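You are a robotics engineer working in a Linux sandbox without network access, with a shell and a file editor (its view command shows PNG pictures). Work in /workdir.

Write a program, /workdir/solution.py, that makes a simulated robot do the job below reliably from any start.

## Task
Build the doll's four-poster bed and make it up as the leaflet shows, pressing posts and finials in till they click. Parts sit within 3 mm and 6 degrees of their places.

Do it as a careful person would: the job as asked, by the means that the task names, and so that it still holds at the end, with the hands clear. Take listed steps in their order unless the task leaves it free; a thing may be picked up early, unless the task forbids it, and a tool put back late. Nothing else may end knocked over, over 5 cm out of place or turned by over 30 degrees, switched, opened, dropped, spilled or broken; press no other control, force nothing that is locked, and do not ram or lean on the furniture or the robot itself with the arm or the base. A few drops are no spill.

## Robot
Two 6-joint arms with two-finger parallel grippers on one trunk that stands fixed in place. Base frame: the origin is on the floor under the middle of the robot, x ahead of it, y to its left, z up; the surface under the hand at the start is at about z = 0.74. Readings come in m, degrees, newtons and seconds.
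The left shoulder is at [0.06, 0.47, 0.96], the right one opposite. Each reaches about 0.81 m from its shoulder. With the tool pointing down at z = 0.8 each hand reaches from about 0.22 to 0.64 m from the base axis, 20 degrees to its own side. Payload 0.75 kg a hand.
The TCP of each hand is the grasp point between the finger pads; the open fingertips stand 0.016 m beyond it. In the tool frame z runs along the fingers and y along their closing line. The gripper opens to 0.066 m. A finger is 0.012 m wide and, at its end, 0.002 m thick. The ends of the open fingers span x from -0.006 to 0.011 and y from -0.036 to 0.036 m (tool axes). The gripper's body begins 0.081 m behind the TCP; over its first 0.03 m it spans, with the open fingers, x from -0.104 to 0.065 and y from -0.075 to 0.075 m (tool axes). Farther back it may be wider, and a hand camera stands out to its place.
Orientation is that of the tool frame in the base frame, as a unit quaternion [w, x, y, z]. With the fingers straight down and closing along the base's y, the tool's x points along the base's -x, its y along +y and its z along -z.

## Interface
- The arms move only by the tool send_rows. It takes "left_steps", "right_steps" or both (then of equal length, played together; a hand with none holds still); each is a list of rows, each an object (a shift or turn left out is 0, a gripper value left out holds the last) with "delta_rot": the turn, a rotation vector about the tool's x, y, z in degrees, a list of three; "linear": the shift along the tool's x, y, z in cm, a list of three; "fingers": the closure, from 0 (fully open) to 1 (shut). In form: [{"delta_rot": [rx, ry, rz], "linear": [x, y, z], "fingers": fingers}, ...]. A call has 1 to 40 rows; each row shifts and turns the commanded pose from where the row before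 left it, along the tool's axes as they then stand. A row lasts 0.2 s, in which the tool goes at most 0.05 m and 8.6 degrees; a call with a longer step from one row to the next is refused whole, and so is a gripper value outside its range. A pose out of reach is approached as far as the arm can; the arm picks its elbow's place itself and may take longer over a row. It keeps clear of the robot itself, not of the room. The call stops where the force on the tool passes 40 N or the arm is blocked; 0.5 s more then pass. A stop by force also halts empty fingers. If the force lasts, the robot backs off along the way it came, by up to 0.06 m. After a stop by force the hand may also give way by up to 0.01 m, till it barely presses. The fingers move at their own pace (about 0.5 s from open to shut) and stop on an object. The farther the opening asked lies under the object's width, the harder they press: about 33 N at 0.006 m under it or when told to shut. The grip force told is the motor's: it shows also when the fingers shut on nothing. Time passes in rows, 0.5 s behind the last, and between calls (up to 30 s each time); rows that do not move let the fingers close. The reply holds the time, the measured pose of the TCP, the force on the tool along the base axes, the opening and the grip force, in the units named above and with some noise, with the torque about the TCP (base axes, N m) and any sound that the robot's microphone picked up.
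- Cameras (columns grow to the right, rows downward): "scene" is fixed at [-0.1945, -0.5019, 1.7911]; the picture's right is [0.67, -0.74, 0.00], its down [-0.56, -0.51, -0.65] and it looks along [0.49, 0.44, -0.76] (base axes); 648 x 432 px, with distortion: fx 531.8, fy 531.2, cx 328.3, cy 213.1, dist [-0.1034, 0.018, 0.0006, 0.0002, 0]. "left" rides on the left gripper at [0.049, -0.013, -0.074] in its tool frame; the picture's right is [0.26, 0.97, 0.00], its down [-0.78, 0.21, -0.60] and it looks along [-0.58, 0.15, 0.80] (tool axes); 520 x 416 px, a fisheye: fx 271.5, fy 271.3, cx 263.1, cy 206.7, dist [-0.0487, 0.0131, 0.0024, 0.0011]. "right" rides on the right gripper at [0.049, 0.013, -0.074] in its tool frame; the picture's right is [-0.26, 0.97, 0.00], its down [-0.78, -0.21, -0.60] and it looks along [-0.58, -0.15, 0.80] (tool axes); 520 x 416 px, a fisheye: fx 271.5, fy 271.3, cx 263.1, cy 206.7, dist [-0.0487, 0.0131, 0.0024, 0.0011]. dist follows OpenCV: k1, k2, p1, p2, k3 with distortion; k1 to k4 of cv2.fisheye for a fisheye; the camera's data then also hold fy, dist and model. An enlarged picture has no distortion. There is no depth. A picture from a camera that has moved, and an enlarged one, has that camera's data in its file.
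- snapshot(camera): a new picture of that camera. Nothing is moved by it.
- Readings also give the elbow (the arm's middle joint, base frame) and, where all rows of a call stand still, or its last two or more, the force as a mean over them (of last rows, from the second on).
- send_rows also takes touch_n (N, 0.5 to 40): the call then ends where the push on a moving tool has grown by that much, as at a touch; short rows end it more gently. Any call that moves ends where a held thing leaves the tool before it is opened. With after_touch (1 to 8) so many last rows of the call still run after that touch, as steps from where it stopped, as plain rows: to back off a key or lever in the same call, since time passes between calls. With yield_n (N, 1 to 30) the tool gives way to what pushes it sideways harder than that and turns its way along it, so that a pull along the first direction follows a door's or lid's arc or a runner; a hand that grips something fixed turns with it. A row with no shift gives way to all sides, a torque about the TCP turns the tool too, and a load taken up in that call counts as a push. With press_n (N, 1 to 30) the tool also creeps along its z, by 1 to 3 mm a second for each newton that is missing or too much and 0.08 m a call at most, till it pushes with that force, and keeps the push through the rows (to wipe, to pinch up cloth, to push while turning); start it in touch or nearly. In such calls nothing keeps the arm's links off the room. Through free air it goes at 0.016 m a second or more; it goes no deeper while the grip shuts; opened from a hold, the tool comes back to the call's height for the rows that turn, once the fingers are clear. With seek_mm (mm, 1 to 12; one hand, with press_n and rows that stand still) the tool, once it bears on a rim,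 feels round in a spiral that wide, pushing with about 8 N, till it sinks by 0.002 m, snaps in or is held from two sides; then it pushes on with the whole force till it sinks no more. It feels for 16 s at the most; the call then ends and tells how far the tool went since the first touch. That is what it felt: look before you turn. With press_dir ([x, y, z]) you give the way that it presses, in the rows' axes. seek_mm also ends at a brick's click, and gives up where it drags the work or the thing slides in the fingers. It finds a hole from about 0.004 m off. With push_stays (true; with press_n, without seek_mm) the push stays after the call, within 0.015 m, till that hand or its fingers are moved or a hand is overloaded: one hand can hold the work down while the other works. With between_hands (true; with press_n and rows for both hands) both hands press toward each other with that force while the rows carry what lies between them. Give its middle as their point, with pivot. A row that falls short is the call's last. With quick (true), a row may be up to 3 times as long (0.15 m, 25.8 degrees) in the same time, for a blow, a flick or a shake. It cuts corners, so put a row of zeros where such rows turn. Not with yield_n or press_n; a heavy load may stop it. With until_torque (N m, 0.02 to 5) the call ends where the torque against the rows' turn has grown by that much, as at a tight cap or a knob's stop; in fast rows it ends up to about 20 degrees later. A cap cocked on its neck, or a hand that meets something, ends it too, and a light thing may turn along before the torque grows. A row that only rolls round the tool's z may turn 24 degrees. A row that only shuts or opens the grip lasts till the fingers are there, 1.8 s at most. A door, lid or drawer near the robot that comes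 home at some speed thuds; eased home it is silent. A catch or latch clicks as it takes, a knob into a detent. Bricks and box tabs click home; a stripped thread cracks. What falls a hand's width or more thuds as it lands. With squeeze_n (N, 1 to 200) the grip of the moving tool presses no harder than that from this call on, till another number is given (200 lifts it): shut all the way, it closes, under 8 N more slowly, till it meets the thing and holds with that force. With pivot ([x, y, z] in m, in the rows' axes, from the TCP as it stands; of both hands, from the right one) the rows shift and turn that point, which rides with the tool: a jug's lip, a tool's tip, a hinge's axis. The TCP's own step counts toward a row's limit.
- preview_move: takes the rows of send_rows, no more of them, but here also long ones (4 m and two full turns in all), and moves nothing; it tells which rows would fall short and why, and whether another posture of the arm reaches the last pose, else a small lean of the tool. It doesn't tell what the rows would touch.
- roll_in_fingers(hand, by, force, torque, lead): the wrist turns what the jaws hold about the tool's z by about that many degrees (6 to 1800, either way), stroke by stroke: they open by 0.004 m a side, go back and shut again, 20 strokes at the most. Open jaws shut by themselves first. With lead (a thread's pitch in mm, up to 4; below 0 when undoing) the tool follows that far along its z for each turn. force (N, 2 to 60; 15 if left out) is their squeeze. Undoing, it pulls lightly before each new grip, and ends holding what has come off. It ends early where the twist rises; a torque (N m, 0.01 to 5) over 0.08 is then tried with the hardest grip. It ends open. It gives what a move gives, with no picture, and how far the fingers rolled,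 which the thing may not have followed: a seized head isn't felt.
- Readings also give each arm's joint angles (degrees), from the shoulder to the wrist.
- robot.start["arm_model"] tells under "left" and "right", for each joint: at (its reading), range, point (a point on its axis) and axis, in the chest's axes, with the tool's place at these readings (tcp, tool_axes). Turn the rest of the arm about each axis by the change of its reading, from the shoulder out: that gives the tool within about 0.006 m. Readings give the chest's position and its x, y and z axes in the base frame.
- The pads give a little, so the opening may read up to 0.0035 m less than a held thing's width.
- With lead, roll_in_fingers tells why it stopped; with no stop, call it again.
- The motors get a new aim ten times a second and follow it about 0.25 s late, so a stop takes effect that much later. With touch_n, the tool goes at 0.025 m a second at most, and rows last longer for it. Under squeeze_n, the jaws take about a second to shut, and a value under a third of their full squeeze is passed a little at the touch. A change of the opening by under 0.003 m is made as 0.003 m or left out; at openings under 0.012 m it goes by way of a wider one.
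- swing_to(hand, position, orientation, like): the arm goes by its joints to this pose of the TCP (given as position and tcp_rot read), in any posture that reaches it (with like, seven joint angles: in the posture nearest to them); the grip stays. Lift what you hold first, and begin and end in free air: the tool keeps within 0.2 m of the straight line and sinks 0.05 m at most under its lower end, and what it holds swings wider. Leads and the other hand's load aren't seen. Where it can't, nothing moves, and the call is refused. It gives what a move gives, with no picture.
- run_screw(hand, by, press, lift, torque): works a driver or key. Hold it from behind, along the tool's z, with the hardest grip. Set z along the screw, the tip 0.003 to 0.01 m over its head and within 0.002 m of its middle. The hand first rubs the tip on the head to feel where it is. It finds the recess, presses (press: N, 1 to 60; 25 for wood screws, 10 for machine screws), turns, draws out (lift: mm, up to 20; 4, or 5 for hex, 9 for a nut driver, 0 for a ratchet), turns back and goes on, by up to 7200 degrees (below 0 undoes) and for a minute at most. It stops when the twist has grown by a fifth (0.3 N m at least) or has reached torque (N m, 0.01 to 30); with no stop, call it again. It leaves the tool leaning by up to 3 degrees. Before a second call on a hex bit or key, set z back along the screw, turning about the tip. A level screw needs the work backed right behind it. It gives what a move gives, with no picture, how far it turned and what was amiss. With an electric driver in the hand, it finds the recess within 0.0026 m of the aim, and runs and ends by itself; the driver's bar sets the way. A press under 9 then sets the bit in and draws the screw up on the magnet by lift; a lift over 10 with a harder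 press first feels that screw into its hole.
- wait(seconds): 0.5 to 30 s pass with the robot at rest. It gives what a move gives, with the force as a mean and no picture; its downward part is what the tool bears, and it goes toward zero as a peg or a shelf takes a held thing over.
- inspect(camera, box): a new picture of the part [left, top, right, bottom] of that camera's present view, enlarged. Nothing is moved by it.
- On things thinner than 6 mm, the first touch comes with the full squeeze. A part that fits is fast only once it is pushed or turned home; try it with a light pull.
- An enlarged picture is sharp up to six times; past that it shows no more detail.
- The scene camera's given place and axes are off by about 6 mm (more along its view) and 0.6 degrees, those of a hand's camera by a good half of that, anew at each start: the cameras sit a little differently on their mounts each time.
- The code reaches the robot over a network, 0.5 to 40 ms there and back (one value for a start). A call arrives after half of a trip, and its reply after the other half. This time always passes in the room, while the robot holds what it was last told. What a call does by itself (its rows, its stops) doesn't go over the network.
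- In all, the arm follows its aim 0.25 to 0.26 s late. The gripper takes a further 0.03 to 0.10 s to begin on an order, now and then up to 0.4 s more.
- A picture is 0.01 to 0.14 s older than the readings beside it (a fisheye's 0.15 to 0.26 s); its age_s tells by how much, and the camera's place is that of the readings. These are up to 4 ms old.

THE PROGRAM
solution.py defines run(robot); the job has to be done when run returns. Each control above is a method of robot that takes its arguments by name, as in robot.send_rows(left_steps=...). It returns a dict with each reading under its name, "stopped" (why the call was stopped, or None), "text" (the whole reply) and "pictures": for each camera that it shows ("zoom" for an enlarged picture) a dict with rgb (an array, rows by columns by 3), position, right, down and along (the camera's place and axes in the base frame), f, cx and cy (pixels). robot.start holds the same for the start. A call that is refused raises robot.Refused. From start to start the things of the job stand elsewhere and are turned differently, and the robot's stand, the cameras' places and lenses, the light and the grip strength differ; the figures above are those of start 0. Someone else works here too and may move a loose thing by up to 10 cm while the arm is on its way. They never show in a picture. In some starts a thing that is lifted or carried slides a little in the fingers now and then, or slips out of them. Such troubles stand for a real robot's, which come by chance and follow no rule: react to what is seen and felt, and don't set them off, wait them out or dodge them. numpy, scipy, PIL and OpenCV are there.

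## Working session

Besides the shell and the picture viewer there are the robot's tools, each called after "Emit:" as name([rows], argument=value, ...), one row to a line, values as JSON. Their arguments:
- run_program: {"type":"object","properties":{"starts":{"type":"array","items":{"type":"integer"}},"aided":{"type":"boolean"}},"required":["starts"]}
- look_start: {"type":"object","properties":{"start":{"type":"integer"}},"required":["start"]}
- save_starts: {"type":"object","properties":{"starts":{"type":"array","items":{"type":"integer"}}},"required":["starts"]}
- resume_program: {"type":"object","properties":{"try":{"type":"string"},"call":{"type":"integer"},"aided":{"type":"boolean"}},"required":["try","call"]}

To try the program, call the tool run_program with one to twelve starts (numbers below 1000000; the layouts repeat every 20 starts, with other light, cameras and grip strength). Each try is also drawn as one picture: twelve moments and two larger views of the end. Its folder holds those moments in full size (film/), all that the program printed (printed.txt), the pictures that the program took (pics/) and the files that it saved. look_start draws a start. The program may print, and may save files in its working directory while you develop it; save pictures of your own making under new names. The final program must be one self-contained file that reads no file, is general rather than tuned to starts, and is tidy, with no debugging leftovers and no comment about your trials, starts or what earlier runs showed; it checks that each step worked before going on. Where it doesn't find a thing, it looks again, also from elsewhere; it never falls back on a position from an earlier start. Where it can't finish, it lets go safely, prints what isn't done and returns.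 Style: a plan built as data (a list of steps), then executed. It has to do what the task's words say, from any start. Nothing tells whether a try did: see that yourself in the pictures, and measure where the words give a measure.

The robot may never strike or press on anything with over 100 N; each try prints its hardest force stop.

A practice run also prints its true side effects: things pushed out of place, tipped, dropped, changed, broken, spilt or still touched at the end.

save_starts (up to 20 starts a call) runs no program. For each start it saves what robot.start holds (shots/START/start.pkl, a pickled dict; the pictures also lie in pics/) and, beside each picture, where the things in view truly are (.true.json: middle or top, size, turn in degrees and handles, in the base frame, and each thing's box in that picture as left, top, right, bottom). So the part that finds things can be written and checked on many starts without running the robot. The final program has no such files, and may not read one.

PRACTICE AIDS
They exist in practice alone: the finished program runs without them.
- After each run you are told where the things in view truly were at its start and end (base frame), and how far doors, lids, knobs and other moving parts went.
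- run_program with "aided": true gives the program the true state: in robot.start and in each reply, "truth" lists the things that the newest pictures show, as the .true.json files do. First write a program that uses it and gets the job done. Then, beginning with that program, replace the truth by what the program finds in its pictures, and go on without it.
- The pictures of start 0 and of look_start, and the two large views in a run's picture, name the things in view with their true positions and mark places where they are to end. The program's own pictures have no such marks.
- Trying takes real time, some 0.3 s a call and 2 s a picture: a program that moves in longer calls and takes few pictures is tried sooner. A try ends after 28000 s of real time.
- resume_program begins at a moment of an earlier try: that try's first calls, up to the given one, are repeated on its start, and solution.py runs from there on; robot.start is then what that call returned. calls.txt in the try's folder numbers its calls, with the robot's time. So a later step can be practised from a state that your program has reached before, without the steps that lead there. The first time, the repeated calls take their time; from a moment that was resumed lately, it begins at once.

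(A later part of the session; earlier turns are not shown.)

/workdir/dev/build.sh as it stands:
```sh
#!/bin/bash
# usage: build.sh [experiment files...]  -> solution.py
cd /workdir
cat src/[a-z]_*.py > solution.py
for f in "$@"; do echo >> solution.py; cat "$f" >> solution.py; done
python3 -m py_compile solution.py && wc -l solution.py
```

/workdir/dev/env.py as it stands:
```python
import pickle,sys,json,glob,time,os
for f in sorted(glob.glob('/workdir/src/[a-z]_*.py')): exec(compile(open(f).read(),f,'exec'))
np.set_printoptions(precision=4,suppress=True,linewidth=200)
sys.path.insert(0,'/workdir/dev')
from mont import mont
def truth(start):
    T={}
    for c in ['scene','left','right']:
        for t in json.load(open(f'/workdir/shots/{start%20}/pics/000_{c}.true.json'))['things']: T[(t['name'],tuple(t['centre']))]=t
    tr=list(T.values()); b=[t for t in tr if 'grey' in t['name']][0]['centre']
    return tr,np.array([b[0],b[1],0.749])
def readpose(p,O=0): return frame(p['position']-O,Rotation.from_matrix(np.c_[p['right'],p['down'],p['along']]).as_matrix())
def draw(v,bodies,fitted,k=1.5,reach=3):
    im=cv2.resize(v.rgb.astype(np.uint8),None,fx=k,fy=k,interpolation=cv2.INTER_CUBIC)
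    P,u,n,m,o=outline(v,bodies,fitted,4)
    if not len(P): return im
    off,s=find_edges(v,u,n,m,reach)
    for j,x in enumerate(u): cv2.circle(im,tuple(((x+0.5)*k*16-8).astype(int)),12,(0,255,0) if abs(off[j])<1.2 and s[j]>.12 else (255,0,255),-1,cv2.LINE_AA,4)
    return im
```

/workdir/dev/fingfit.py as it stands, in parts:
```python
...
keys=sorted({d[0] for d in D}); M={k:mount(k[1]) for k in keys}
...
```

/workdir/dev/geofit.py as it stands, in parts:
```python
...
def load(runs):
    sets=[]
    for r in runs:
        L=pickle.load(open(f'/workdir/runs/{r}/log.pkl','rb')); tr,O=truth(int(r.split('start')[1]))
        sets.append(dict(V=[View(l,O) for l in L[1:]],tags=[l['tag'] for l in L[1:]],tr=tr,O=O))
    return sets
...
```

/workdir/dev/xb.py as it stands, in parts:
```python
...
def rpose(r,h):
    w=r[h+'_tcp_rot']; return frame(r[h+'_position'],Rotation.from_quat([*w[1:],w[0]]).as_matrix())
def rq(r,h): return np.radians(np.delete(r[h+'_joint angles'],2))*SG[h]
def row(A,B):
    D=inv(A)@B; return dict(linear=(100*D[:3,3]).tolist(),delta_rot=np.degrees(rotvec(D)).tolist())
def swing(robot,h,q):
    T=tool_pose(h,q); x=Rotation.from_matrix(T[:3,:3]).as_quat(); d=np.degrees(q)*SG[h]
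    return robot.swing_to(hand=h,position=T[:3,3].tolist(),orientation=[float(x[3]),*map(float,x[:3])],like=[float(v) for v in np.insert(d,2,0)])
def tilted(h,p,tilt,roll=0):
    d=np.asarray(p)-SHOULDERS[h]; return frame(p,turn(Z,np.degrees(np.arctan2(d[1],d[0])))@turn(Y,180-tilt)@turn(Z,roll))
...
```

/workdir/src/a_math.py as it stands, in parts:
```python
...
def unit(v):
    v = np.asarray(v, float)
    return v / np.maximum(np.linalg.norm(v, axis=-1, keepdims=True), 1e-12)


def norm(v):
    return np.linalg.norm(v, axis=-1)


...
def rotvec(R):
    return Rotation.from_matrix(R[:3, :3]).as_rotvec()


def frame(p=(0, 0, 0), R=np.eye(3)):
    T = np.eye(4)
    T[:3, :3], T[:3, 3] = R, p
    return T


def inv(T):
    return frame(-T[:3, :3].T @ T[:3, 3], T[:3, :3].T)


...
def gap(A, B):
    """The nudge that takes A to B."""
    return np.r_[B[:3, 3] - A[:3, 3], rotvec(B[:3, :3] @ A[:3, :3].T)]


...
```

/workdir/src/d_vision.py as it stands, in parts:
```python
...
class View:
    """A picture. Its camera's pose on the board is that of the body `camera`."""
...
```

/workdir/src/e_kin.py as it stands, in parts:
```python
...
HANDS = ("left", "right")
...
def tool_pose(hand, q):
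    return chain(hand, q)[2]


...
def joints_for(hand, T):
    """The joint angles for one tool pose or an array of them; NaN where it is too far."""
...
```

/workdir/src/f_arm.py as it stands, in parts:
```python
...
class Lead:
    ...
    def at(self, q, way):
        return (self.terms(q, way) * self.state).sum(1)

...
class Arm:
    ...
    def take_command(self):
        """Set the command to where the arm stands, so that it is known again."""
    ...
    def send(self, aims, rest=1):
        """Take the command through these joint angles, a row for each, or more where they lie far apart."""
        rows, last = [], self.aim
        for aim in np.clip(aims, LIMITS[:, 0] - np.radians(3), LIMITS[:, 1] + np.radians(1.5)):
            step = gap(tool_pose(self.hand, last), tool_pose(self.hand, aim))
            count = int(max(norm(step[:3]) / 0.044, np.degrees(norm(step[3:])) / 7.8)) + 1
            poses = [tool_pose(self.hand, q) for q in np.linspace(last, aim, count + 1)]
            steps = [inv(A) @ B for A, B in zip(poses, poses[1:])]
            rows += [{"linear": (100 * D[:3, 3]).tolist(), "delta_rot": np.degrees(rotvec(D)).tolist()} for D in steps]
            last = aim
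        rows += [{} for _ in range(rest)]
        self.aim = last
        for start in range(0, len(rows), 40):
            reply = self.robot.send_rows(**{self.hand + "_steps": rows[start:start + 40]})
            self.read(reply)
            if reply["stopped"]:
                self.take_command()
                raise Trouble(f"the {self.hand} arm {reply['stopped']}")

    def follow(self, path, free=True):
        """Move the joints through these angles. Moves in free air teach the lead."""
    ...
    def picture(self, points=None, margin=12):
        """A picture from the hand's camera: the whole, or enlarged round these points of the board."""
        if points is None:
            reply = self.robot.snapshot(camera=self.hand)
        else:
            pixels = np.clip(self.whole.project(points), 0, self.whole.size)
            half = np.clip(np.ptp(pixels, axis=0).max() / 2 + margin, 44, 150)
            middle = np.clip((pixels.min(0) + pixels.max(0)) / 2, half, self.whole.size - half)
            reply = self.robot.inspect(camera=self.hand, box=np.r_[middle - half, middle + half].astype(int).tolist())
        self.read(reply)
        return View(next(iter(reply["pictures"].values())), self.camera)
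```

View /workdir/start0/pics/000_scene.png

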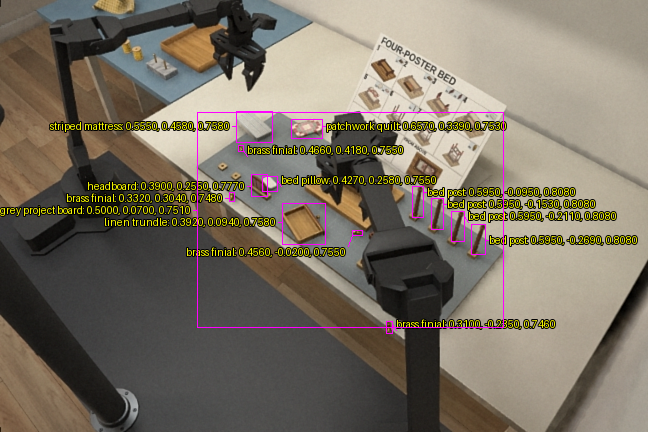

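View /workdir/runs/003_start0/pics/008_zoom.png

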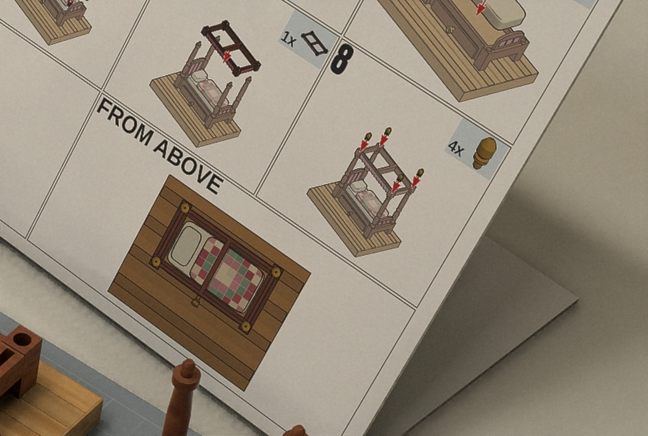

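```bash
cd /workdir; cat dev/loc.py dev/fingfit.py dev/mont.py; python3 - <<'E'
import json
d=json.load(open('shots/0/pics/000_scene.true.json'))
print(d.keys())
for t in d['things']: print(t)
for k in d:
    if k!='things': print(k,d[k])
E
ls runs
```

```text
exec(open('/workdir/dev/env.py').read())
board=Body(board_solids())
def coarse(v):
    g=np.stack(np.meshgrid(np.linspace(5,v.size[0]-6,50),np.linspace(5,v.size[1]-6,40)),-1).reshape(-1,2); r=v.rays(g)
    d,m,_,_=cast([board],v.origin,r); ok=np.isin(m,('mat','pine','mahogany')); P=v.origin+r[ok]*d[ok,None]; m=m[ok]
    t=tones(v.rgb)-v.mat; maps={k:cv2.GaussianBlur(likeness(t,k)*(1-likeness(t,'black')),(0,0),2) for k in('mat','pine','mahogany')}
    T0=v.camera.local; best=(-1,0)
    for yaw in(-6,-3,0,3,6):
        v.camera.local=T0@frame(R=turn(Z,yaw)); u=v.project(P); s=np.stack(np.meshgrid(np.arange(-40,41,4),np.arange(-40,41,4)),-1).reshape(-1,2); sc=0
        for k,w in(('mat',.3),('pine',1),('mahogany',2)):
            x=(u[m==k][None]+s[:,None]).astype(np.float32)
            if x.size: sc=sc+w*cv2.remap(maps[k].astype(np.float32),x[...,0],x[...,1],cv2.INTER_LINEAR).sum(1)
        i=sc.argmax()
        if sc[i]>best[0]: best=(sc[i],v.camera.local@frame(R=Rotation.from_rotvec([s[i,1]/v.f[0],-s[i,0]/v.f[0],0]).as_matrix()))
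    v.camera.local=best[1]
out={}
for run in('005_start7','005_start3'):
    L=pickle.load(open(f'/workdir/runs/{run}/log.pkl','rb')); tr,O=truth(int(run.split('start')[1])); ims=[]
    for i,l in enumerate(L):
        if l['cam']=='scene' or l['box']: continue
        cam=Body(local=readpose(l,O)); V=[View(l,cam)]; V[0].balance([board]); t0=time.time()
        if V[0].mat is None: continue
        coarse(V[0]); fit(V,[board],[board],{cam:spread(15,4)},[14,10,6])
        if i+1<len(L) and L[i+1]['box']: V.append(View(L[i+1],cam)); V[1].balance([board],V[0].mat)
        cov,n=fit(V,[board],[board],{cam:spread(15,4)},[5,3,3]); g=gap(readpose(l,O),cam.pose); h=l['cam']
        q=np.array(l['read'][h+'_joint angles'])[[0,1,3,4,5,6]]
        if run=='005_start7' and i%2: print(h,q,(g[:3]*1e3).round(1),np.degrees(g[3:]).round(2),n[board],(np.sqrt(np.diag(cov[cam]))[:3]*1e3).round(2),round(time.time()-t0,1))
        out.setdefault((run,h),[]).append((q,cam.pose,readpose(l,O),cov[cam],n[board],O))
        if i in(1,3,19,31,35,50): ims.append(draw(V[0],[board],[board],1.2))
    if run=='005_start7': mont(ims,'/workdir/pics/a.png',3)
pickle.dump(out,open('/workdir/dev/loc.pkl','wb'))
exec(open('/workdir/dev/env.py').read()); exec(open('/workdir/dev/xb.py').read())
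from scipy.optimize import least_squares
def mount(h):
    s=1 if h=='left' else -1
    return frame([.0488,-s*.013,-.0742],Rotation.from_matrix(np.c_[[s*.256,.9666,0],[-.776,s*.206,-.597],[-.577,s*.153,.802]]).as_matrix())
def pts(S,a,w):
    a0,a1,b0,b1,hw,c1,d1=S; P=[]
    for d in(0,44):
        for x in(3.4-hw-c1*d,3.4+hw+d1*d):
            for y in(a0+a1*d,b0+b1*d): P.append([x,a*(w*500+y),16-d])
    return np.array(P)
S=np.array([-1.7,.105,1.1,.45,4.9,.377,.21]); D=[]
for st in(2,5,8):
    for l in pickle.load(open(f'runs/013_start{st}/log.pkl','rb')):
        if l['box'] and l['tag']<1: D.append(((st,l['cam']),l,l['read'][l['cam']+'_width']))
keys=sorted({d[0] for d in D}); M={k:mount(k[1]) for k in keys}
def edges(k,l,w,reach):
    v=View(l,Body(local=M[k])); g=np.log(v.rgb.mean(2)+6); out=[]
    for a in SIDES:
        P=pts(S,a,w)*MM; u=v.project(P); hull=ConvexHull(u).vertices
        for i,j in zip(hull,np.roll(hull,-1)):
            if i>=4 and j>=4: continue
            t=unit(u[j]-u[i]); n=np.array([t[1],-t[0]]); p=u[i]+np.arange(3,norm(u[j]-u[i])-3,4)[:,None]*t; p=p[v.shows(p,8)]
            if not len(p): continue
            s=np.arange(-reach,reach+.1,.25); pr=v.colour(p[:,None]+s[:,None]*n).mean(2); d=(pr[:,8:]-pr[:,:-8]); sc=d/(pr[:,:-8]+10)*(pr[:,:-8]<np.percentile(pr,35)+25); b=sc.argmax(1)
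            for m in range(len(p)):
                lo=max(b[m]-6,0); bb=lo+d[m,lo:b[m]+7].argmax()
                if d[m,bb]>15: out.append((a,i,j,*(p[m]+n*s[bb+4])))
    return v,np.array(out)
for reach in(40,25,10,5,4):
    E=[(k,w,*edges(k,l,w,reach)) for k,l,w in D]
    def res(x):
        R=[]
        for k,w,v,e in E:
            n=keys.index(k); v.camera.local=nudged(mount(k[1]),x[7+6*n:13+6*n]*1e-3); U={a:v.project(pts(x[:7],a,w)*MM) for a in SIDES}
            A=np.array([U[int(r[0])][int(r[1])] for r in e]); B=np.array([U[int(r[0])][int(r[2])] for r in e]); t=unit(B-A); d=e[:,3:]-A
            R.append((d[:,0]*t[:,1]-d[:,1]*t[:,0])*(v.f[0]/543)**-.5)
        return np.r_[np.concatenate(R),np.tile([.3,.3,.3,.15,.15,.15],len(keys))*x[7:],(x[:7]-[-1.7,.105,1.1,.45,4.9,.377,.21])*np.array([1,10,1,10,1,10,10])*(30 if reach>20 else .5)]
    x=np.r_[S,np.concatenate([gap(mount(k[1]),M[k])*1e3 for k in keys])]
    o=least_squares(res,x,loss='soft_l1' if reach>20 else 'cauchy',f_scale=max(reach/8,.7),max_nfev=25); S=o.x[:7]
    for n,k in enumerate(keys): M[k]=nudged(mount(k[1]),o.x[7+6*n:13+6*n]*1e-3)
    print(reach,S,np.median(abs(o.fun)))
for n,k in enumerate(keys): print(k,o.x[7+6*n:10+6*n].round(1),np.degrees(o.x[10+6*n:13+6*n]*1e-3).round(2))
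ims=[]
for k,w,v,e in E[:4]+E[-4:]:
    im=(255*(v.rgb/255)**.6).astype(np.uint8); v.camera.local=M[k]
    for a in SIDES:
        u=v.project(pts(S,a,w)*MM); cv2.polylines(im,[(u[ConvexHull(u).vertices]*16).astype(np.int32)],True,(0,255,0),1,cv2.LINE_AA,4)
    ims.append(im)
mont(ims,'pics/a.png',4,.9)
import pickle,sys,numpy as np
from PIL import Image,ImageDraw
def mont(ims,out,cols=3,scale=1.0,labels=None):
    ims=[Image.fromarray(i) if isinstance(i,np.ndarray) else i for i in ims]
    if scale!=1: ims=[i.resize((int(i.width*scale),int(i.height*scale)),Image.LANCZOS) for i in ims]
    w=max(i.width for i in ims);h=max(i.height for i in ims)
    W=Image.new('RGB',(w*min(cols,len(ims)),h*((len(ims)+cols-1)//cols)))
    for k,i in enumerate(ims):
        W.paste(i,(w*(k%cols),h*(k//cols)))
        if labels: ImageDraw.Draw(W).text((w*(k%cols)+3,h*(k//cols)+3),str(labels[k]),fill=(0,255,0))
    W.save(out)
if __name__=='__main__':
    L=pickle.load(open(sys.argv[1]+'/log.pkl','rb')); idx=eval(sys.argv[2])
    mont([L[i]['rgb'] for i in idx],'/workdir/pics/a.png',int(sys.argv[3]) if len(sys.argv)>3 else 3,float(sys.argv[4]) if len(sys.argv)>4 else 1,[f"{i} {L[i].get('tag','')}" for i in idx])
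dict_keys(['time_s', 'things'])
{'name': 'linen trundle', 'centre': [0.392, 0.094, 0.758], 'size': [0.104, 0.082, 0.018], 'yaw': 71.0, 'tilt': 0, 'foot_top_z': [0.749, 0.766], 'box': [282, 203, 325, 244]}
{'name': 'headboard', 'centre': [0.39, 0.255, 0.777], 'size': [0.054, 0.004, 0.056], 'yaw': -90.0, 'tilt': 0, 'foot_top_z': [0.749, 0.805], 'box': [251, 174, 267, 196]}
{'name': 'footboard', 'centre': [0.39, -0.115, 0.766], 'size': [0.054, 0.004, 0.034], 'yaw': -90.0, 'tilt': 0, 'foot_top_z': [0.749, 0.783]}
{'name': 'striped mattress', 'centre': [0.555, 0.458, 0.758], 'size': [0.119, 0.056, 0.018], 'yaw': -99.0, 'tilt': 0, 'foot_top_z': [0.749, 0.767], 'box': [236, 111, 272, 142]}
{'name': 'patchwork quilt', 'centre': [0.657, 0.339, 0.753], 'size': [0.082, 0.056, 0.009], 'yaw': 158.0, 'tilt': 0, 'foot_top_z': [0.749, 0.758], 'box': [291, 119, 322, 138]}
{'name': 'bed pillow', 'centre': [0.427, 0.258, 0.755], 'size': [0.026, 0.044, 0.012], 'yaw': -12.0, 'tilt': 0, 'foot_top_z': [0.749, 0.761], 'box': [262, 176, 277, 191]}
{'name': 'canopy frame', 'centre': [0.487, -0.133, 0.757], 'size': [0.149, 0.085, 0.017], 'yaw': -105.0, 'tilt': 0, 'foot_top_z': [0.749, 0.766]}
{'name': 'bed post', 'centre': [0.595, -0.095, 0.808], 'size': [0.013, 0.013, 0.117], 'yaw': -90.0, 'tilt': 0, 'foot_top_z': [0.749, 0.866], 'box': [412, 186, 423, 217]}
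{'name': 'bed post', 'centre': [0.595, -0.153, 0.808], 'size': [0.013, 0.013, 0.117], 'yaw': -90.0, 'tilt': 0, 'foot_top_z': [0.749, 0.866], 'box': [431, 198, 443, 229]}
{'name': 'bed post', 'centre': [0.595, -0.211, 0.808], 'size': [0.013, 0.013, 0.117], 'yaw': -90.0, 'tilt': 0, 'foot_top_z': [0.749, 0.866], 'box': [451, 211, 464, 241]}
{'name': 'bed post', 'centre': [0.595, -0.269, 0.808], 'size': [0.013, 0.013, 0.117], 'yaw': -90.0, 'tilt': 0, 'foot_top_z': [0.749, 0.866], 'box': [471, 224, 485, 254]}
{'name': 'brass finial', 'centre': [0.332, 0.304, 0.748], 'size': [0.012, 0.012, 0.026], 'yaw': -167.0, 'tilt': 111, 'foot_top_z': [0.737, 0.759], 'box': [229, 192, 234, 201]}
{'name': 'brass finial', 'centre': [0.466, 0.418, 0.755], 'size': [0.012, 0.012, 0.026], 'yaw': -20.0, 'tilt': 90, 'foot_top_z': [0.748, 0.762], 'box': [238, 145, 243, 151]}
{'name': 'brass finial', 'centre': [0.456, -0.02, 0.755], 'size': [0.012, 0.012, 0.026], 'yaw': 33.0, 'tilt': 90, 'foot_top_z': [0.748, 0.762], 'box': [352, 230, 362, 235]}
{'name': 'brass finial', 'centre': [0.31, -0.235, 0.746], 'size': [0.012, 0.012, 0.026], 'yaw': 125.0, 'tilt': 88, 'foot_top_z': [0.738, 0.753], 'box': [386, 321, 392, 333]}
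{'name': 'grey project board', 'centre': [0.5, 0.07, 0.751], 'size': [0.78, 0.32, 0.022], 'yaw': -90.0, 'tilt': 0, 'foot_top_z': [0.74, 0.762], 'box': [197, 112, 503, 327]}
time_s 0.0
002_start1
003_start0
004_start2
005_start3
005_start7
006_start11
006_start17
006_start2
006_start4
007_start1
007_start4
008_start1
009_start1
010_start1
011_start0
012_start0
013_start2
013_start5
013_start8
014_start13
```

```bash
cd /workdir; python3 - <<'E'
import re
s=open('src/f_arm.py').read()
old=s[s.index("            step = gap(tool_pose(self.hand, last), tool_pose(self.hand, aim))"):s.index("            rows += [{\"linear\"")]
new='''            for count in itertools.count(1):
                poses = [tool_pose(self.hand, q) for q in np.linspace(last, aim, count + 1)]
                steps = [inv(A) @ B for A, B in zip(poses, poses[1:])]
                if all(norm(D[:3, 3]) < 0.048 and norm(rotvec(D)) < np.radians(8.4) for D in steps):
                    break
'''
s=s.replace(old,new)
s=s.replace('''        self.read(reply)
        return View(''','''        return View(''')
open('src/f_arm.py','w').write(s)
E
cat > dev/x2.py <<'E'
def run(robot):
    D=[]
    def rec(a,r,tag): D.append((a.hand,tag,r['time'],a.aim.copy(),a.q.copy(),rq(r,a.hand),rpose(r,a.hand),a.force.copy()))
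    for h,P,tilt in(('left',[.55,.1,.88],45),('right',[.42,-.15,.85],10)):
        a=Arm(robot,h,np.array([.5,0,.749])); a.take_command(); last={}
        rd=a.read
        def read(r,rd=rd,last=last): last['r']=r; rd(r)
        a.read=read
        a.follow([joints_for(h,tilted(h,P,tilt))]); rec(a,last['r'],'go')
        for i in range(4): a.read(robot.wait(seconds=1.5)); rec(a,last['r'],'wait')
        pl=np.radians([.4,.65,.5,.2,.2,.3])
        a.send([a.q+a.lead.at(a.q,np.zeros(6))]); rec(a,last['r'],'mid')
        for i in range(2): a.read(robot.wait(seconds=1.5)); rec(a,last['r'],'wait')
        for sg,n in((1,10),(-1,18),(1,18)):
            for i in range(n): a.send([a.aim+sg*np.radians([.1,-.15,.12,.08,.08,.1])]); rec(a,last['r'],'step')
        for i in range(12): a.send([a.aim+np.radians([.04,-.04,.04,.04,.04,.04])]); rec(a,last['r'],'fine')
        a.follow([np.radians([0,-25,115,0,80,0])])
    pickle.dump(D,open('log.pkl','wb'))
E
dev/build.sh dev/xb.py dev/x2.py; for d in runs/013_start* runs/006_start*; do echo $d $(stat -c '%y' $d/calls.txt | cut -c12-19) $(tail -1 $d/calls.txt | cut -c1-80); done
```

```text
805 solution.py
runs/013_start2 00:00:00 24 16.0 s inspect
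runs/013_start5 00:00:00 24 17.0 s inspect
runs/013_start8 00:00:00 24 17.0 s inspect
runs/006_start11 00:00:00 23 4.2 s inspect
runs/006_start17 00:00:00 23 4.8 s inspect
runs/006_start2 00:00:00 23 4.0 s inspect
runs/006_start4 00:00:00 23 4.0 s inspect
```

Emit:
run_program(starts=[1], aided=true)

```text
start 1: the program ran to its end; ended at 147 s after 136 calls; force stops 0; side effects: none; picture: runs/015_start1/film.png
truly, at the start (base frame, m): linen trundle middle [0.334, 0.065, 0.758], turned 4.0 degrees; headboard middle [0.34, 0.205, 0.777], turned -90.0 degrees; footboard middle [0.34, -0.165, 0.766], turned -90.0 degrees; striped mattress middle [0.449, 0.213, 0.758], turned -5.0 degrees; patchwork quilt middle [0.573, 0.326, 0.753], turned -23.0 degrees; bed pillow middle [0.283, 0.302, 0.753], turned -65.0 degrees; canopy frame middle [0.44, -0.21, 0.757], turned -90.0 degrees; bed post middle [0.545, -0.145, 0.808], turned -90.0 degrees; bed post middle [0.545, -0.203, 0.808], turned -90.0 degrees; bed post middle [0.545, -0.261, 0.808], turned -90.0 degrees; bed post middle [0.545, -0.319, 0.808], turned -90.0 degrees; brass finial middle [0.56, 0.161, 0.755], turned 71.0 degrees; brass finial middle [0.278, 0.154, 0.746], turned 175.0 degrees; brass finial middle [0.367, -0.296, 0.755], turned 178.0 degrees; brass finial middle [0.363, -0.258, 0.755], turned -26.0 degrees; grey project board middle [0.45, 0.02, 0.751], turned -90.0 degrees
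truly, at the end (base frame, m): linen trundle middle [0.334, 0.065, 0.758], turned 4.0 degrees; headboard middle [0.34, 0.205, 0.777], turned -90.0 degrees; footboard middle [0.34, -0.165, 0.766], turned -90.0 degrees; striped mattress middle [0.449, 0.213, 0.758], turned -5.0 degrees; patchwork quilt middle [0.573, 0.326, 0.753], turned -23.0 degrees; bed pillow middle [0.283, 0.302, 0.753], turned -65.0 degrees; canopy frame middle [0.44, -0.21, 0.757], turned -90.0 degrees; bed post middle [0.545, -0.145, 0.808], turned -90.0 degrees; bed post middle [0.545, -0.203, 0.808], turned -90.0 degrees; bed post middle [0.545, -0.261, 0.808], turned -90.0 degrees; bed post middle [0.545, -0.319, 0.808], turned -90.0 degrees; brass finial middle [0.56, 0.161, 0.755], turned 71.0 degrees; brass finial middle [0.278, 0.154, 0.746], turned 175.0 degrees; brass finial middle [0.367, -0.296, 0.755], turned 178.0 degrees; brass finial middle [0.363, -0.258, 0.755], turned -26.0 degrees
```

```bash
cd /workdir; cat > dev/a1.py <<'E'
exec(open('/workdir/dev/env.py').read())
D=pickle.load(open('/workdir/runs/015_start1/log.pkl','rb'))
np.set_printoptions(precision=2,suppress=True,linewidth=200,formatter={'float':lambda x:f'{x:5.2f}'})
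for h in HANDS:
    E=[d for d in D if d[0]==h]; q0=E[0][4]; p0=E[0][6][:3,3]
    print(h,np.degrees(q0))
    for k,d in enumerate(E):
        if h=='left' or k<8 or k>50: print(d[1][:2],np.degrees(d[3]-q0),np.degrees(d[4]-q0),(d[6][:3,3]-p0)*1e3)
E
python3 dev/a1.py
```

```text
left [-36.59 33.47 87.55 -0.50 13.88  0.80]
go [-0.07 -0.43 -0.22  0.70 -0.34 -0.50] [ 0.00  0.00  0.00  0.00  0.00  0.00] [ 0.00  0.00  0.00]
wa [-0.07 -0.43 -0.22  0.70 -0.34 -0.50] [ 0.01  0.07  0.04  0.00 -0.09  0.00] [ 0.00  0.10 -0.80]
wa [-0.07 -0.43 -0.22  0.70 -0.34 -0.50] [ 0.01  0.03  0.16  0.00 -0.07  0.00] [-0.50  0.50 -1.20]
wa [-0.07 -0.43 -0.22  0.70 -0.34 -0.50] [ 0.02  0.07  0.16 -0.10 -0.07  0.10] [-0.60  0.60 -1.70]
wa [-0.07 -0.43 -0.22  0.70 -0.34 -0.50] [ 0.03  0.14  0.16 -0.10 -0.07  0.10] [-0.60  0.70 -2.50]
mi [-0.13 -0.96 -0.52  0.07 -0.19 -0.13] [ 0.03  0.15  0.14  0.60  0.01 -0.30] [-0.30  1.20 -2.60]
wa [-0.13 -0.96 -0.52  0.07 -0.19 -0.13] [ 0.02  0.14  0.13  0.60  0.01 -0.30] [-0.30  1.10 -2.40]
wa [-0.13 -0.96 -0.52  0.07 -0.19 -0.13] [ 0.01  0.13  0.12  0.60  0.01 -0.30] [-0.30  1.00 -2.30]
st [-0.03 -1.11 -0.40  0.15 -0.11 -0.03] [ 0.01  0.14  0.11  0.50  0.00 -0.30] [-0.30  0.90 -2.30]
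st [ 0.07 -1.26 -0.28  0.23 -0.03  0.07] [ 0.02  0.14  0.13  0.00  0.01 -0.10] [-0.60  0.70 -2.40]
st [ 0.17 -1.41 -0.16  0.31  0.05  0.17] [ 0.02  0.12  0.15 -0.30  0.02  0.40] [-0.80  0.60 -2.40]
st [ 0.27 -1.56 -0.04  0.39  0.13  0.27] [ 0.04  0.11  0.16  1.30  0.43 -0.30] [-0.70  2.50 -3.30]
st [ 0.37 -1.71  0.08  0.47  0.21  0.37] [ 0.09  0.09  0.14  1.20  0.61 -0.20] [-0.70  3.00 -3.50]
st [ 0.47 -1.86  0.20  0.55  0.29  0.47] [ 0.18  0.08  0.36  0.80  0.57  0.00] [-1.10  4.10 -4.80]
st [ 0.57 -2.01  0.32  0.63  0.37  0.57] [ 0.29 -0.00  0.61  0.50  0.49  0.40] [-1.40  5.40 -5.40]
st [ 0.67 -2.16  0.44  0.71  0.45  0.67] [ 0.41 -0.28  0.85  0.30  0.53  0.90] [-1.60  6.90 -4.20]
st [ 0.77 -2.31  0.56  0.79  0.53  0.77] [ 0.58 -0.27  0.86 -0.10  0.53  1.40] [-0.80  8.10 -4.40]
st [ 0.87 -2.46  0.68  0.87  0.61  0.87] [ 0.57 -0.32  0.86  0.70  1.07  1.40] [-1.40  9.30 -5.20]
st [ 0.77 -2.31  0.56  0.79  0.53  0.77] [ 0.58 -0.34  0.86  0.60  1.07  1.40] [-1.40  9.30 -5.00]
st [ 0.67 -2.16  0.44  0.71  0.45  0.67] [ 0.59 -0.34  0.83  0.80  1.11  0.80] [-1.20  9.50 -4.80]
st [ 0.57 -2.01  0.32  0.63  0.37  0.57] [ 0.59 -0.39  0.85  1.20  1.13  0.30] [-1.10  9.90 -4.50]
st [ 0.47 -1.86  0.20  0.55  0.29  0.47] [ 0.60 -0.35  0.76  0.80  1.12  0.40] [-0.90  9.40 -4.30]
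st [ 0.37 -1.71  0.08  0.47  0.21  0.37] [ 0.59 -0.36  0.73  0.50  1.11  0.40] [-0.90  9.00 -3.90]
st [ 0.27 -1.56 -0.04  0.39  0.13  0.27] [ 0.47 -0.36  0.62  0.70  1.01  0.10] [-0.90  7.60 -2.90]
st [ 0.17 -1.41 -0.16  0.31  0.05  0.17] [ 0.42 -0.40  0.55  0.70  0.62 -0.10] [-0.10  6.40 -1.10]
st [ 0.07 -1.26 -0.28  0.23 -0.03  0.07] [ 0.25 -0.42  0.54  0.90  0.62 -0.40] [-1.00  5.00 -0.80]
st [-0.03 -1.11 -0.40  0.15 -0.11 -0.03] [ 0.12 -0.36  0.24  1.30  0.52 -0.90] [-0.20  3.20  0.90]
st [-0.13 -0.96 -0.52  0.07 -0.19 -0.13] [ 0.06 -0.37  0.22  0.90  0.31 -1.00] [-0.30  1.90  1.70]
st [-0.23 -0.81 -0.64 -0.01 -0.27 -0.23] [-0.07 -0.28  0.19  0.99  0.30 -1.10] [-1.00  0.90  0.90]
st [-0.33 -0.66 -0.76 -0.09 -0.35 -0.33] [-0.21 -0.11  0.06  1.40  0.22 -1.60] [-1.20 -0.40  0.20]
st [-0.43 -0.51 -0.88 -0.17 -0.43 -0.43] [-0.21  0.21 -0.10 -0.50 -0.10  0.10] [-1.20 -2.40 -1.30]
st [-0.53 -0.36 -1.00 -0.25 -0.51 -0.53] [-0.35  0.22 -0.15  0.40 -0.08 -0.80] [-1.50 -3.10 -1.10]
st [-0.63 -0.21 -1.12 -0.33 -0.59 -0.63] [-0.37  0.29 -0.19 -0.10 -0.41 -0.70] [-1.10 -4.20 -0.80]
st [-0.73 -0.06 -1.24 -0.41 -0.67 -0.73] [-0.58  0.44 -0.19  0.20 -0.50 -1.10] [-2.30 -5.80 -2.10]
st [-0.83  0.09 -1.36 -0.49 -0.75 -0.83] [-0.69  0.53 -0.24  0.60 -0.47 -1.60] [-2.80 -6.50 -2.80]
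st [-0.93  0.24 -1.48 -0.57 -0.83 -0.93] [-0.71  0.66 -0.27  0.20 -0.79 -1.60] [-2.50 -7.40 -3.20]
st [-0.83  0.09 -1.36 -0.49 -0.75 -0.83] [-0.71  0.66 -0.29 -0.10 -0.80 -1.60] [-2.60 -7.70 -3.10]
st [-0.73 -0.06 -1.24 -0.41 -0.67 -0.73] [-0.71  0.66 -0.35 -0.30 -0.28 -1.10] [-3.50 -7.20 -4.00]
st [-0.63 -0.21 -1.12 -0.33 -0.59 -0.63] [-0.72  0.66 -0.34 -0.40 -0.28 -0.70] [-3.60 -7.30 -4.00]
st [-0.53 -0.36 -1.00 -0.25 -0.51 -0.53] [-0.68  0.65 -0.34 -1.20 -0.27  0.20] [-3.80 -7.50 -4.00]
st [-0.43 -0.51 -0.88 -0.17 -0.43 -0.43] [-0.54  0.67 -0.41 -1.10 -0.21  0.60] [-2.60 -6.40 -3.80]
st [-0.33 -0.66 -0.76 -0.09 -0.35 -0.33] [-0.53  0.68 -0.36 -0.60 -0.39  0.40] [-2.20 -6.10 -3.80]
st [-0.23 -0.81 -0.64 -0.01 -0.27 -0.23] [-0.35  0.63 -0.18 -1.30 -0.39  0.90] [-2.10 -4.50 -4.50]
st [-0.13 -0.96 -0.52  0.07 -0.19 -0.13] [-0.22  0.66 -0.13 -1.70 -0.42  1.40] [-1.60 -3.50 -5.20]
st [-0.03 -1.11 -0.40  0.15 -0.11 -0.03] [-0.21  0.59 -0.03 -0.10 -0.07  0.60] [-1.80 -1.50 -5.90]
st [ 0.07 -1.26 -0.28  0.23 -0.03  0.07] [-0.16  0.58 -0.02 -0.20 -0.06  0.60] [-1.60 -1.10 -5.90]
st [ 0.17 -1.41 -0.16  0.31  0.05  0.17] [-0.03  0.60  0.13 -0.00  0.30  0.60] [-2.00  1.10 -8.10]
st [ 0.27 -1.56 -0.04  0.39  0.13  0.27] [ 0.03  0.59  0.13  0.10  0.41  0.60] [-1.80  1.80 -8.20]
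st [ 0.37 -1.71  0.08  0.47  0.21  0.37] [ 0.20  0.45  0.16 -0.40  0.42  1.20] [-1.00  2.90 -6.90]
st [ 0.47 -1.86  0.20  0.55  0.29  0.47] [ 0.26  0.33  0.22 -0.60  0.51  1.40] [-1.00  3.50 -6.30]
st [ 0.57 -2.01  0.32  0.63  0.37  0.57] [ 0.50  0.18  0.31 -1.20  0.50  2.10] [ 0.10  5.30 -5.30]
st [ 0.67 -2.16  0.44  0.71  0.45  0.67] [ 0.50  0.04  0.44  0.50  0.72  1.20] [ 0.10  7.10 -5.20]
st [ 0.77 -2.31  0.56  0.79  0.53  0.77] [ 0.50 -0.01  0.45  0.60  0.73  1.10] [ 0.10  7.20 -4.80]
st [ 0.87 -2.46  0.68  0.87  0.61  0.87] [ 0.64 -0.31  0.77  0.10  0.74  1.30] [-0.30  8.80 -3.80]
fi [ 0.91 -2.50  0.72  0.91  0.65  0.91] [ 0.68 -0.35  0.83  0.10  0.71  1.50] [-0.20  9.20 -3.80]
fi [ 0.95 -2.54  0.76  0.95  0.69  0.95] [ 0.69 -0.36  0.84  0.10  0.72  1.50] [-0.20  9.30 -3.70]
fi [ 0.99 -2.58  0.80  0.99  0.73  0.99] [ 0.80 -0.51  1.16 -0.20  0.62  1.90] [-0.60 10.80 -4.10]
fi [ 1.03 -2.62  0.84  1.03  0.77  1.03] [ 0.82 -0.55  1.17  0.70  1.33  1.70] [-1.50 12.70 -5.50]
fi [ 1.07 -2.66  0.88  1.07  0.81  1.07] [ 0.88 -0.57  1.16  0.50  1.33  1.70] [-1.20 13.00 -5.20]
fi [ 1.11 -2.70  0.92  1.11  0.85  1.11] [ 0.89 -0.58  1.15  0.50  1.33  1.70] [-1.10 13.00 -5.00]
fi [ 1.15 -2.74  0.96  1.15  0.89  1.15] [ 1.02 -0.66  1.19  0.20  1.34  2.00] [-0.50 14.00 -4.40]
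fi [ 1.19 -2.78  1.00  1.19  0.93  1.19] [ 1.03 -0.69  1.19  0.10  1.34  2.10] [-0.50 14.00 -4.10]
fi [ 1.23 -2.82  1.04  1.23  0.97  1.23] [ 1.04 -0.72  1.23  0.10  1.32  2.10] [-0.50 14.10 -4.00]
fi [ 1.27 -2.86  1.08  1.27  1.01  1.27] [ 1.11 -0.76  1.38 -0.10  1.09  2.40] [-0.30 14.60 -4.10]
fi [ 1.31 -2.90  1.12  1.31  1.05  1.31] [ 1.19 -0.85  1.49 -0.40  1.09  2.70] [-0.30 15.40 -3.90]
fi [ 1.35 -2.94  1.16  1.35  1.09  1.35] [ 1.19 -0.88  1.55 -0.40  1.02  2.70] [-0.40 15.50 -3.80]
right [41.30 26.79 93.90  0.20 49.01 -0.20]
go [-0.06 -0.30 -0.16 -0.08 -0.02 -0.10] [ 0.00  0.00  0.00  0.00  0.00  0.00] [ 0.00  0.00  0.00]
wa [-0.06 -0.30 -0.16 -0.08 -0.02 -0.10] [ 0.02  0.02  0.07 -0.09 -0.03  0.00] [-0.20 -0.30 -0.50]
wa [-0.06 -0.30 -0.16 -0.08 -0.02 -0.10] [ 0.02  0.04  0.10 -0.10 -0.01  0.00] [-0.40 -0.50 -0.90]
wa [-0.06 -0.30 -0.16 -0.08 -0.02 -0.10] [ 0.01  0.13  0.09 -0.10 -0.02  0.00] [-0.40 -0.60 -1.50]
wa [-0.06 -0.30 -0.16 -0.08 -0.02 -0.10] [-0.00  0.13  0.14 -0.10 -0.05  0.00] [-0.50 -0.80 -1.80]
mi [ 0.11 -0.85 -0.47 -0.10 -0.01  0.07] [-0.03  0.12  0.14 -0.11  0.15  0.00] [-0.80 -1.40 -1.80]
wa [ 0.11 -0.85 -0.47 -0.10 -0.01  0.07] [-0.03  0.13  0.08 -0.11  0.18  0.00] [-0.60 -1.30 -1.60]
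wa [ 0.11 -0.85 -0.47 -0.10 -0.01  0.07] [-0.02  0.12  0.06 -0.11  0.16  0.00] [-0.50 -1.10 -1.40]
st [ 0.91 -2.05  0.49  0.54  0.63  0.87] [ 0.65 -0.20  0.68  0.68  0.49  0.80] [-8.90  1.80 -2.10]
st [ 1.01 -2.20  0.61  0.62  0.71  0.97] [ 0.66 -0.39  0.79  0.69  0.59  0.80] [-9.40  1.40 -1.10]
st [ 1.11 -2.35  0.73  0.70  0.79  1.07] [ 0.77 -0.39  0.78  0.69  0.59  0.80] [-10.00  2.10 -1.10]
fi [ 1.15 -2.39  0.77  0.74  0.83  1.11] [ 0.78 -0.44  0.85  0.69  0.55  0.80] [-10.20  2.10 -1.00]
fi [ 1.19 -2.43  0.81  0.78  0.87  1.15] [ 0.94 -0.56  1.06  0.71  0.56  1.00] [-12.00  2.40 -1.10]
fi [ 1.23 -2.47  0.85  0.82  0.91  1.19] [ 0.93 -0.74  1.09  0.71  0.60  1.00] [-11.90  2.30  0.30]
fi [ 1.27 -2.51  0.89  0.86  0.95  1.23] [ 0.95 -0.76  1.12  0.69  0.60  1.00] [-12.10  2.30  0.30]
fi [ 1.31 -2.55  0.93  0.90  0.99  1.27] [ 0.95 -0.78  1.14  0.69  0.62  1.00] [-12.20  2.20  0.40]
fi [ 1.35 -2.59  0.97  0.94  1.03  1.31] [ 0.99 -0.79  1.15  1.10  0.76  1.00] [-13.50  2.90  0.30]
fi [ 1.39 -2.63  1.01  0.98  1.07  1.35] [ 1.00 -0.80  1.17  1.10  0.78  1.00] [-13.70  2.90  0.30]
fi [ 1.43 -2.67  1.05  1.02  1.11  1.39] [ 1.01 -0.83  1.19  1.10  0.77  1.00] [-13.80  2.90  0.40]
fi [ 1.47 -2.71  1.09  1.06  1.15  1.43] [ 1.08 -0.83  1.20  1.09  1.28  1.20] [-15.50  2.10  0.10]
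fi [ 1.51 -2.75  1.13  1.10  1.19  1.47] [ 1.17 -0.84  1.20  1.09  1.28  1.30] [-16.00  2.60  0.20]
fi [ 1.55 -2.79  1.17  1.14  1.23  1.51] [ 1.21 -0.96  1.29  1.10  1.28  1.40] [-16.50  2.70  0.70]
fi [ 1.59 -2.83  1.21  1.18  1.27  1.55] [ 1.22 -0.98  1.31  1.11  1.30  1.40] [-16.70  2.70  0.80]
```

```bash
cd /workdir; cat > dev/a1.py <<'E'
exec(open('/workdir/dev/env.py').read())
from scipy.optimize import least_squares
D=pickle.load(open('/workdir/runs/015_start1/log.pkl','rb'))
np.set_printoptions(precision=3,suppress=True,linewidth=200)
def orth(M): u,s,v=np.linalg.svd(M); return u@v
def rnd(x,s): return np.round(x/s)*s
def zy(R,s,a=2,b=1):
    z=unit(rnd(R[:,a],s)); y=rnd(R[:,b],s); y=unit(y-z*(y@z)); M=np.zeros((3,3)); M[:,a]=z; M[:,b]=y; c=3-a-b; M[:,c]=np.cross(M[:,(c+1)%3],M[:,(c+2)%3]); return M
OR={'none':lambda R:R}
for s in(.001,.002,.005,.01): OR[f'quat{s}']=lambda R,s=s:Rotation.from_quat(rnd(Rotation.from_matrix(R).as_quat(),s)).as_matrix()
for s in(.005,.01,.02):
    OR[f'mat{s}']=lambda R,s=s:orth(rnd(R,s)); OR[f'rv{s}']=lambda R,s=s:Rotation.from_rotvec(rnd(rotvec(R),s)).as_matrix()
    for a,b in((2,1),(2,0),(0,1)): OR[f'ax{a}{b}_{s}']=lambda R,s=s,a=a,b=b:zy(R,s,a,b)
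for s in(.5,1,.573):
    for o in('xyz','XYZ','ZYZ','ZXZ'): OR[f'eul{o}{s}']=lambda R,s=s,o=o:Rotation.from_euler(o,rnd(Rotation.from_matrix(R).as_euler(o,degrees=True),s),degrees=True).as_matrix()
out=[]
for name,f in OR.items():
  for ps in(1e-6,.001):
    tot=[]
    for h in HANDS:
        E=[d for d in D if d[0]==h and d[1] in('step','fine')]; Q=np.degrees([d[4] for d in E]); C=[]
        for d in E:
            T=tool_pose(h,d[3]); C.append(np.degrees(joints_for(h,frame(rnd(T[:3,3],ps),f(T[:3,:3])))))
        C=np.array(C); r=[]
        for j in range(6):
            S,P=np.meshgrid(np.arange(-.5,1.5,.03),np.arange(0,1,.03)); e=0
            for k in range(1,len(Q)): e=e+(np.clip(Q[k-1,j],C[k,j]+S-P,C[k,j]+S+P)-Q[k,j])**2
            r.append(np.sqrt(e.min()/len(Q)))
        tot+=r
    out.append((np.mean(np.log(tot)),name,ps,np.array(tot)))
out.sort(key=lambda o:o[0])
for o in out[:8]+[o for o in out if o[1]=='none']: print(round(o[0],2),*o[1:])
E
python3 dev/a1.py
```

```text
-2.19 none 1e-06 [0.05  0.061 0.096 0.493 0.157 0.403 0.065 0.056 0.074 0.114 0.126 0.107]
-2.18 quat0.001 1e-06 [0.05  0.061 0.095 0.494 0.163 0.394 0.065 0.058 0.078 0.107 0.129 0.114]
-2.16 rv0.005 1e-06 [0.05  0.061 0.096 0.463 0.173 0.399 0.067 0.057 0.07  0.139 0.139 0.119]
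-2.14 none 0.001 [0.056 0.058 0.096 0.51  0.155 0.415 0.07  0.064 0.094 0.114 0.127 0.116]
-2.13 quat0.001 0.001 [0.055 0.059 0.097 0.511 0.16  0.403 0.071 0.067 0.096 0.106 0.126 0.12 ]
-2.13 mat0.005 1e-06 [0.052 0.059 0.098 0.529 0.156 0.432 0.068 0.058 0.088 0.131 0.129 0.122]
-2.11 rv0.005 0.001 [0.057 0.059 0.095 0.476 0.167 0.406 0.071 0.064 0.089 0.137 0.142 0.124]
-2.11 ax21_0.005 1e-06 [0.055 0.058 0.1   0.583 0.17  0.452 0.065 0.06  0.084 0.137 0.136 0.119]
-2.19 none 1e-06 [0.05  0.061 0.096 0.493 0.157 0.403 0.065 0.056 0.074 0.114 0.126 0.107]
-2.14 none 0.001 [0.056 0.058 0.096 0.51  0.155 0.415 0.07  0.064 0.094 0.114 0.127 0.116]
```

```bash
cd /workdir; cat > dev/x2.py <<'E'
def run(robot):
    D=[]
    def rec(a,r,tag): D.append((a.hand,tag,r['time'],a.aim.copy(),a.q.copy(),rq(r,a.hand),rpose(r,a.hand),a.force.copy()))
    for h,P,tilt in(('right',[.42,-.15,.85],10),):
        a=Arm(robot,h,np.array([.5,0,.749])); a.take_command(); last={}
        rd=a.read
        def read(r,rd=rd,last=last): last['r']=r; rd(r)
        a.read=read
        q0=joints_for(h,tilted(h,P,tilt))
        d=np.radians([.05,-.05,.05,.05,.05,.05])
        for mode in('swing','touch','many','norest'):
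            a.follow([q0-40*d,q0]); rec(a,last['r'],'go')
            for i in range(14):
                if mode=='swing': a.aim=a.aim+d; a.read(swing(robot,h,a.aim))
                else:
                    n=5 if mode=='many' else 1
                    rows=[row(tool_pose(h,a.aim+d*k/n),tool_pose(h,a.aim+d*(k+1)/n)) for k in range(n)]; a.aim=a.aim+d
                    a.read(robot.send_rows(**{h+'_steps':rows},**({'touch_n':20} if mode=='touch' else {})))
                rec(a,last['r'],mode)
        print(last['r']['text'])
    pickle.dump(D,open('log.pkl','wb'))
E
dev/build.sh dev/xb.py dev/x2.py
```

```text
808 solution.py
```

Emit:
run_program(starts=[1], aided=true)

```text
start 1: the program ran to its end; ended at 59 s after 61 calls; force stops 0; side effects: none; picture: runs/016_start1/film.png
truly, at the start (base frame, m): linen trundle middle [0.334, 0.065, 0.758], turned 4.0 degrees; headboard middle [0.34, 0.205, 0.777], turned -90.0 degrees; footboard middle [0.34, -0.165, 0.766], turned -90.0 degrees; striped mattress middle [0.449, 0.213, 0.758], turned -5.0 degrees; patchwork quilt middle [0.573, 0.326, 0.753], turned -23.0 degrees; bed pillow middle [0.283, 0.302, 0.753], turned -65.0 degrees; canopy frame middle [0.44, -0.21, 0.757], turned -90.0 degrees; bed post middle [0.545, -0.145, 0.808], turned -90.0 degrees; bed post middle [0.545, -0.203, 0.808], turned -90.0 degrees; bed post middle [0.545, -0.261, 0.808], turned -90.0 degrees; bed post middle [0.545, -0.319, 0.808], turned -90.0 degrees; brass finial middle [0.56, 0.161, 0.755], turned 71.0 degrees; brass finial middle [0.278, 0.154, 0.746], turned 175.0 degrees; brass finial middle [0.367, -0.296, 0.755], turned 178.0 degrees; brass finial middle [0.363, -0.258, 0.755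], turned -26.0 degrees; grey project board middle [0.45, 0.02, 0.751], turned -90.0 degrees
truly, at the end (base frame, m): linen trundle middle [0.334, 0.065, 0.758], turned 4.0 degrees; headboard middle [0.34, 0.205, 0.777], turned -90.0 degrees; footboard middle [0.34, -0.165, 0.766], turned -90.0 degrees; striped mattress middle [0.449, 0.213, 0.758], turned -5.0 degrees; patchwork quilt middle [0.573, 0.326, 0.753], turned -23.0 degrees; bed pillow middle [0.283, 0.302, 0.753], turned -65.0 degrees; canopy frame middle [0.44, -0.21, 0.757], turned -90.0 degrees; bed post middle [0.545, -0.145, 0.808], turned -90.0 degrees; bed post middle [0.545, -0.203, 0.808], turned -90.0 degrees; bed post middle [0.545, -0.261, 0.808], turned -90.0 degrees; bed post middle [0.545, -0.319, 0.808], turned -90.0 degrees; brass finial middle [0.56, 0.161, 0.755], turned 71.0 degrees; brass finial middle [0.278, 0.154, 0.746], turned 175.0 degrees; brass finial middle [0.367, -0.296, 0.755], turned 178.0 degrees; brass finial middle [0.363, -0.258, 0.755], turned -26.0 degrees; grey project board middle [0.45, 0.02, 0.751], turned -90.0 degrees
time: 59.1
left_position: [0.3246, 0.1386, 1.0271]
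left_tcp_rot: [-0.006, 0.002, 1.0, 0.008]
left_ft_force: [0.3, 0.3, -0.2]
left_torque: [-0.01, 0.0, -0.05]
left_width: 0.066
left_grip_force: 0.1
left_joint angles: [51.4, 13.5, 0.0, 78.6, 0.0, 89.0, 51.1]
left_elbow: [0.1401, 0.37, 1.2381]
right_position: [0.4111, -0.1512, 0.8492]
right_tcp_rot: [0.073, -0.347, 0.934, 0.035]
right_ft_force: [2.6, 3.0, -0.9]
right_torque: [-0.02, -0.03, 0.02]
right_width: 0.066
right_grip_force: 0.0
right_joint angles: [42.0, 26.3, 0.0, 95.1, 0.8, 49.4, 0.7]
right_elbow: [0.1979, -0.3449, 1.203]
right joints allow a turn about the tool's z of: [170.0, -170.0]
chest position: [-0.0001, 0.0, 0.96]
chest axes: [[1.0, 0.0, 0.0], [0.0, 1.0, 0.0], [0.0, 0.0, 1.0]]
```

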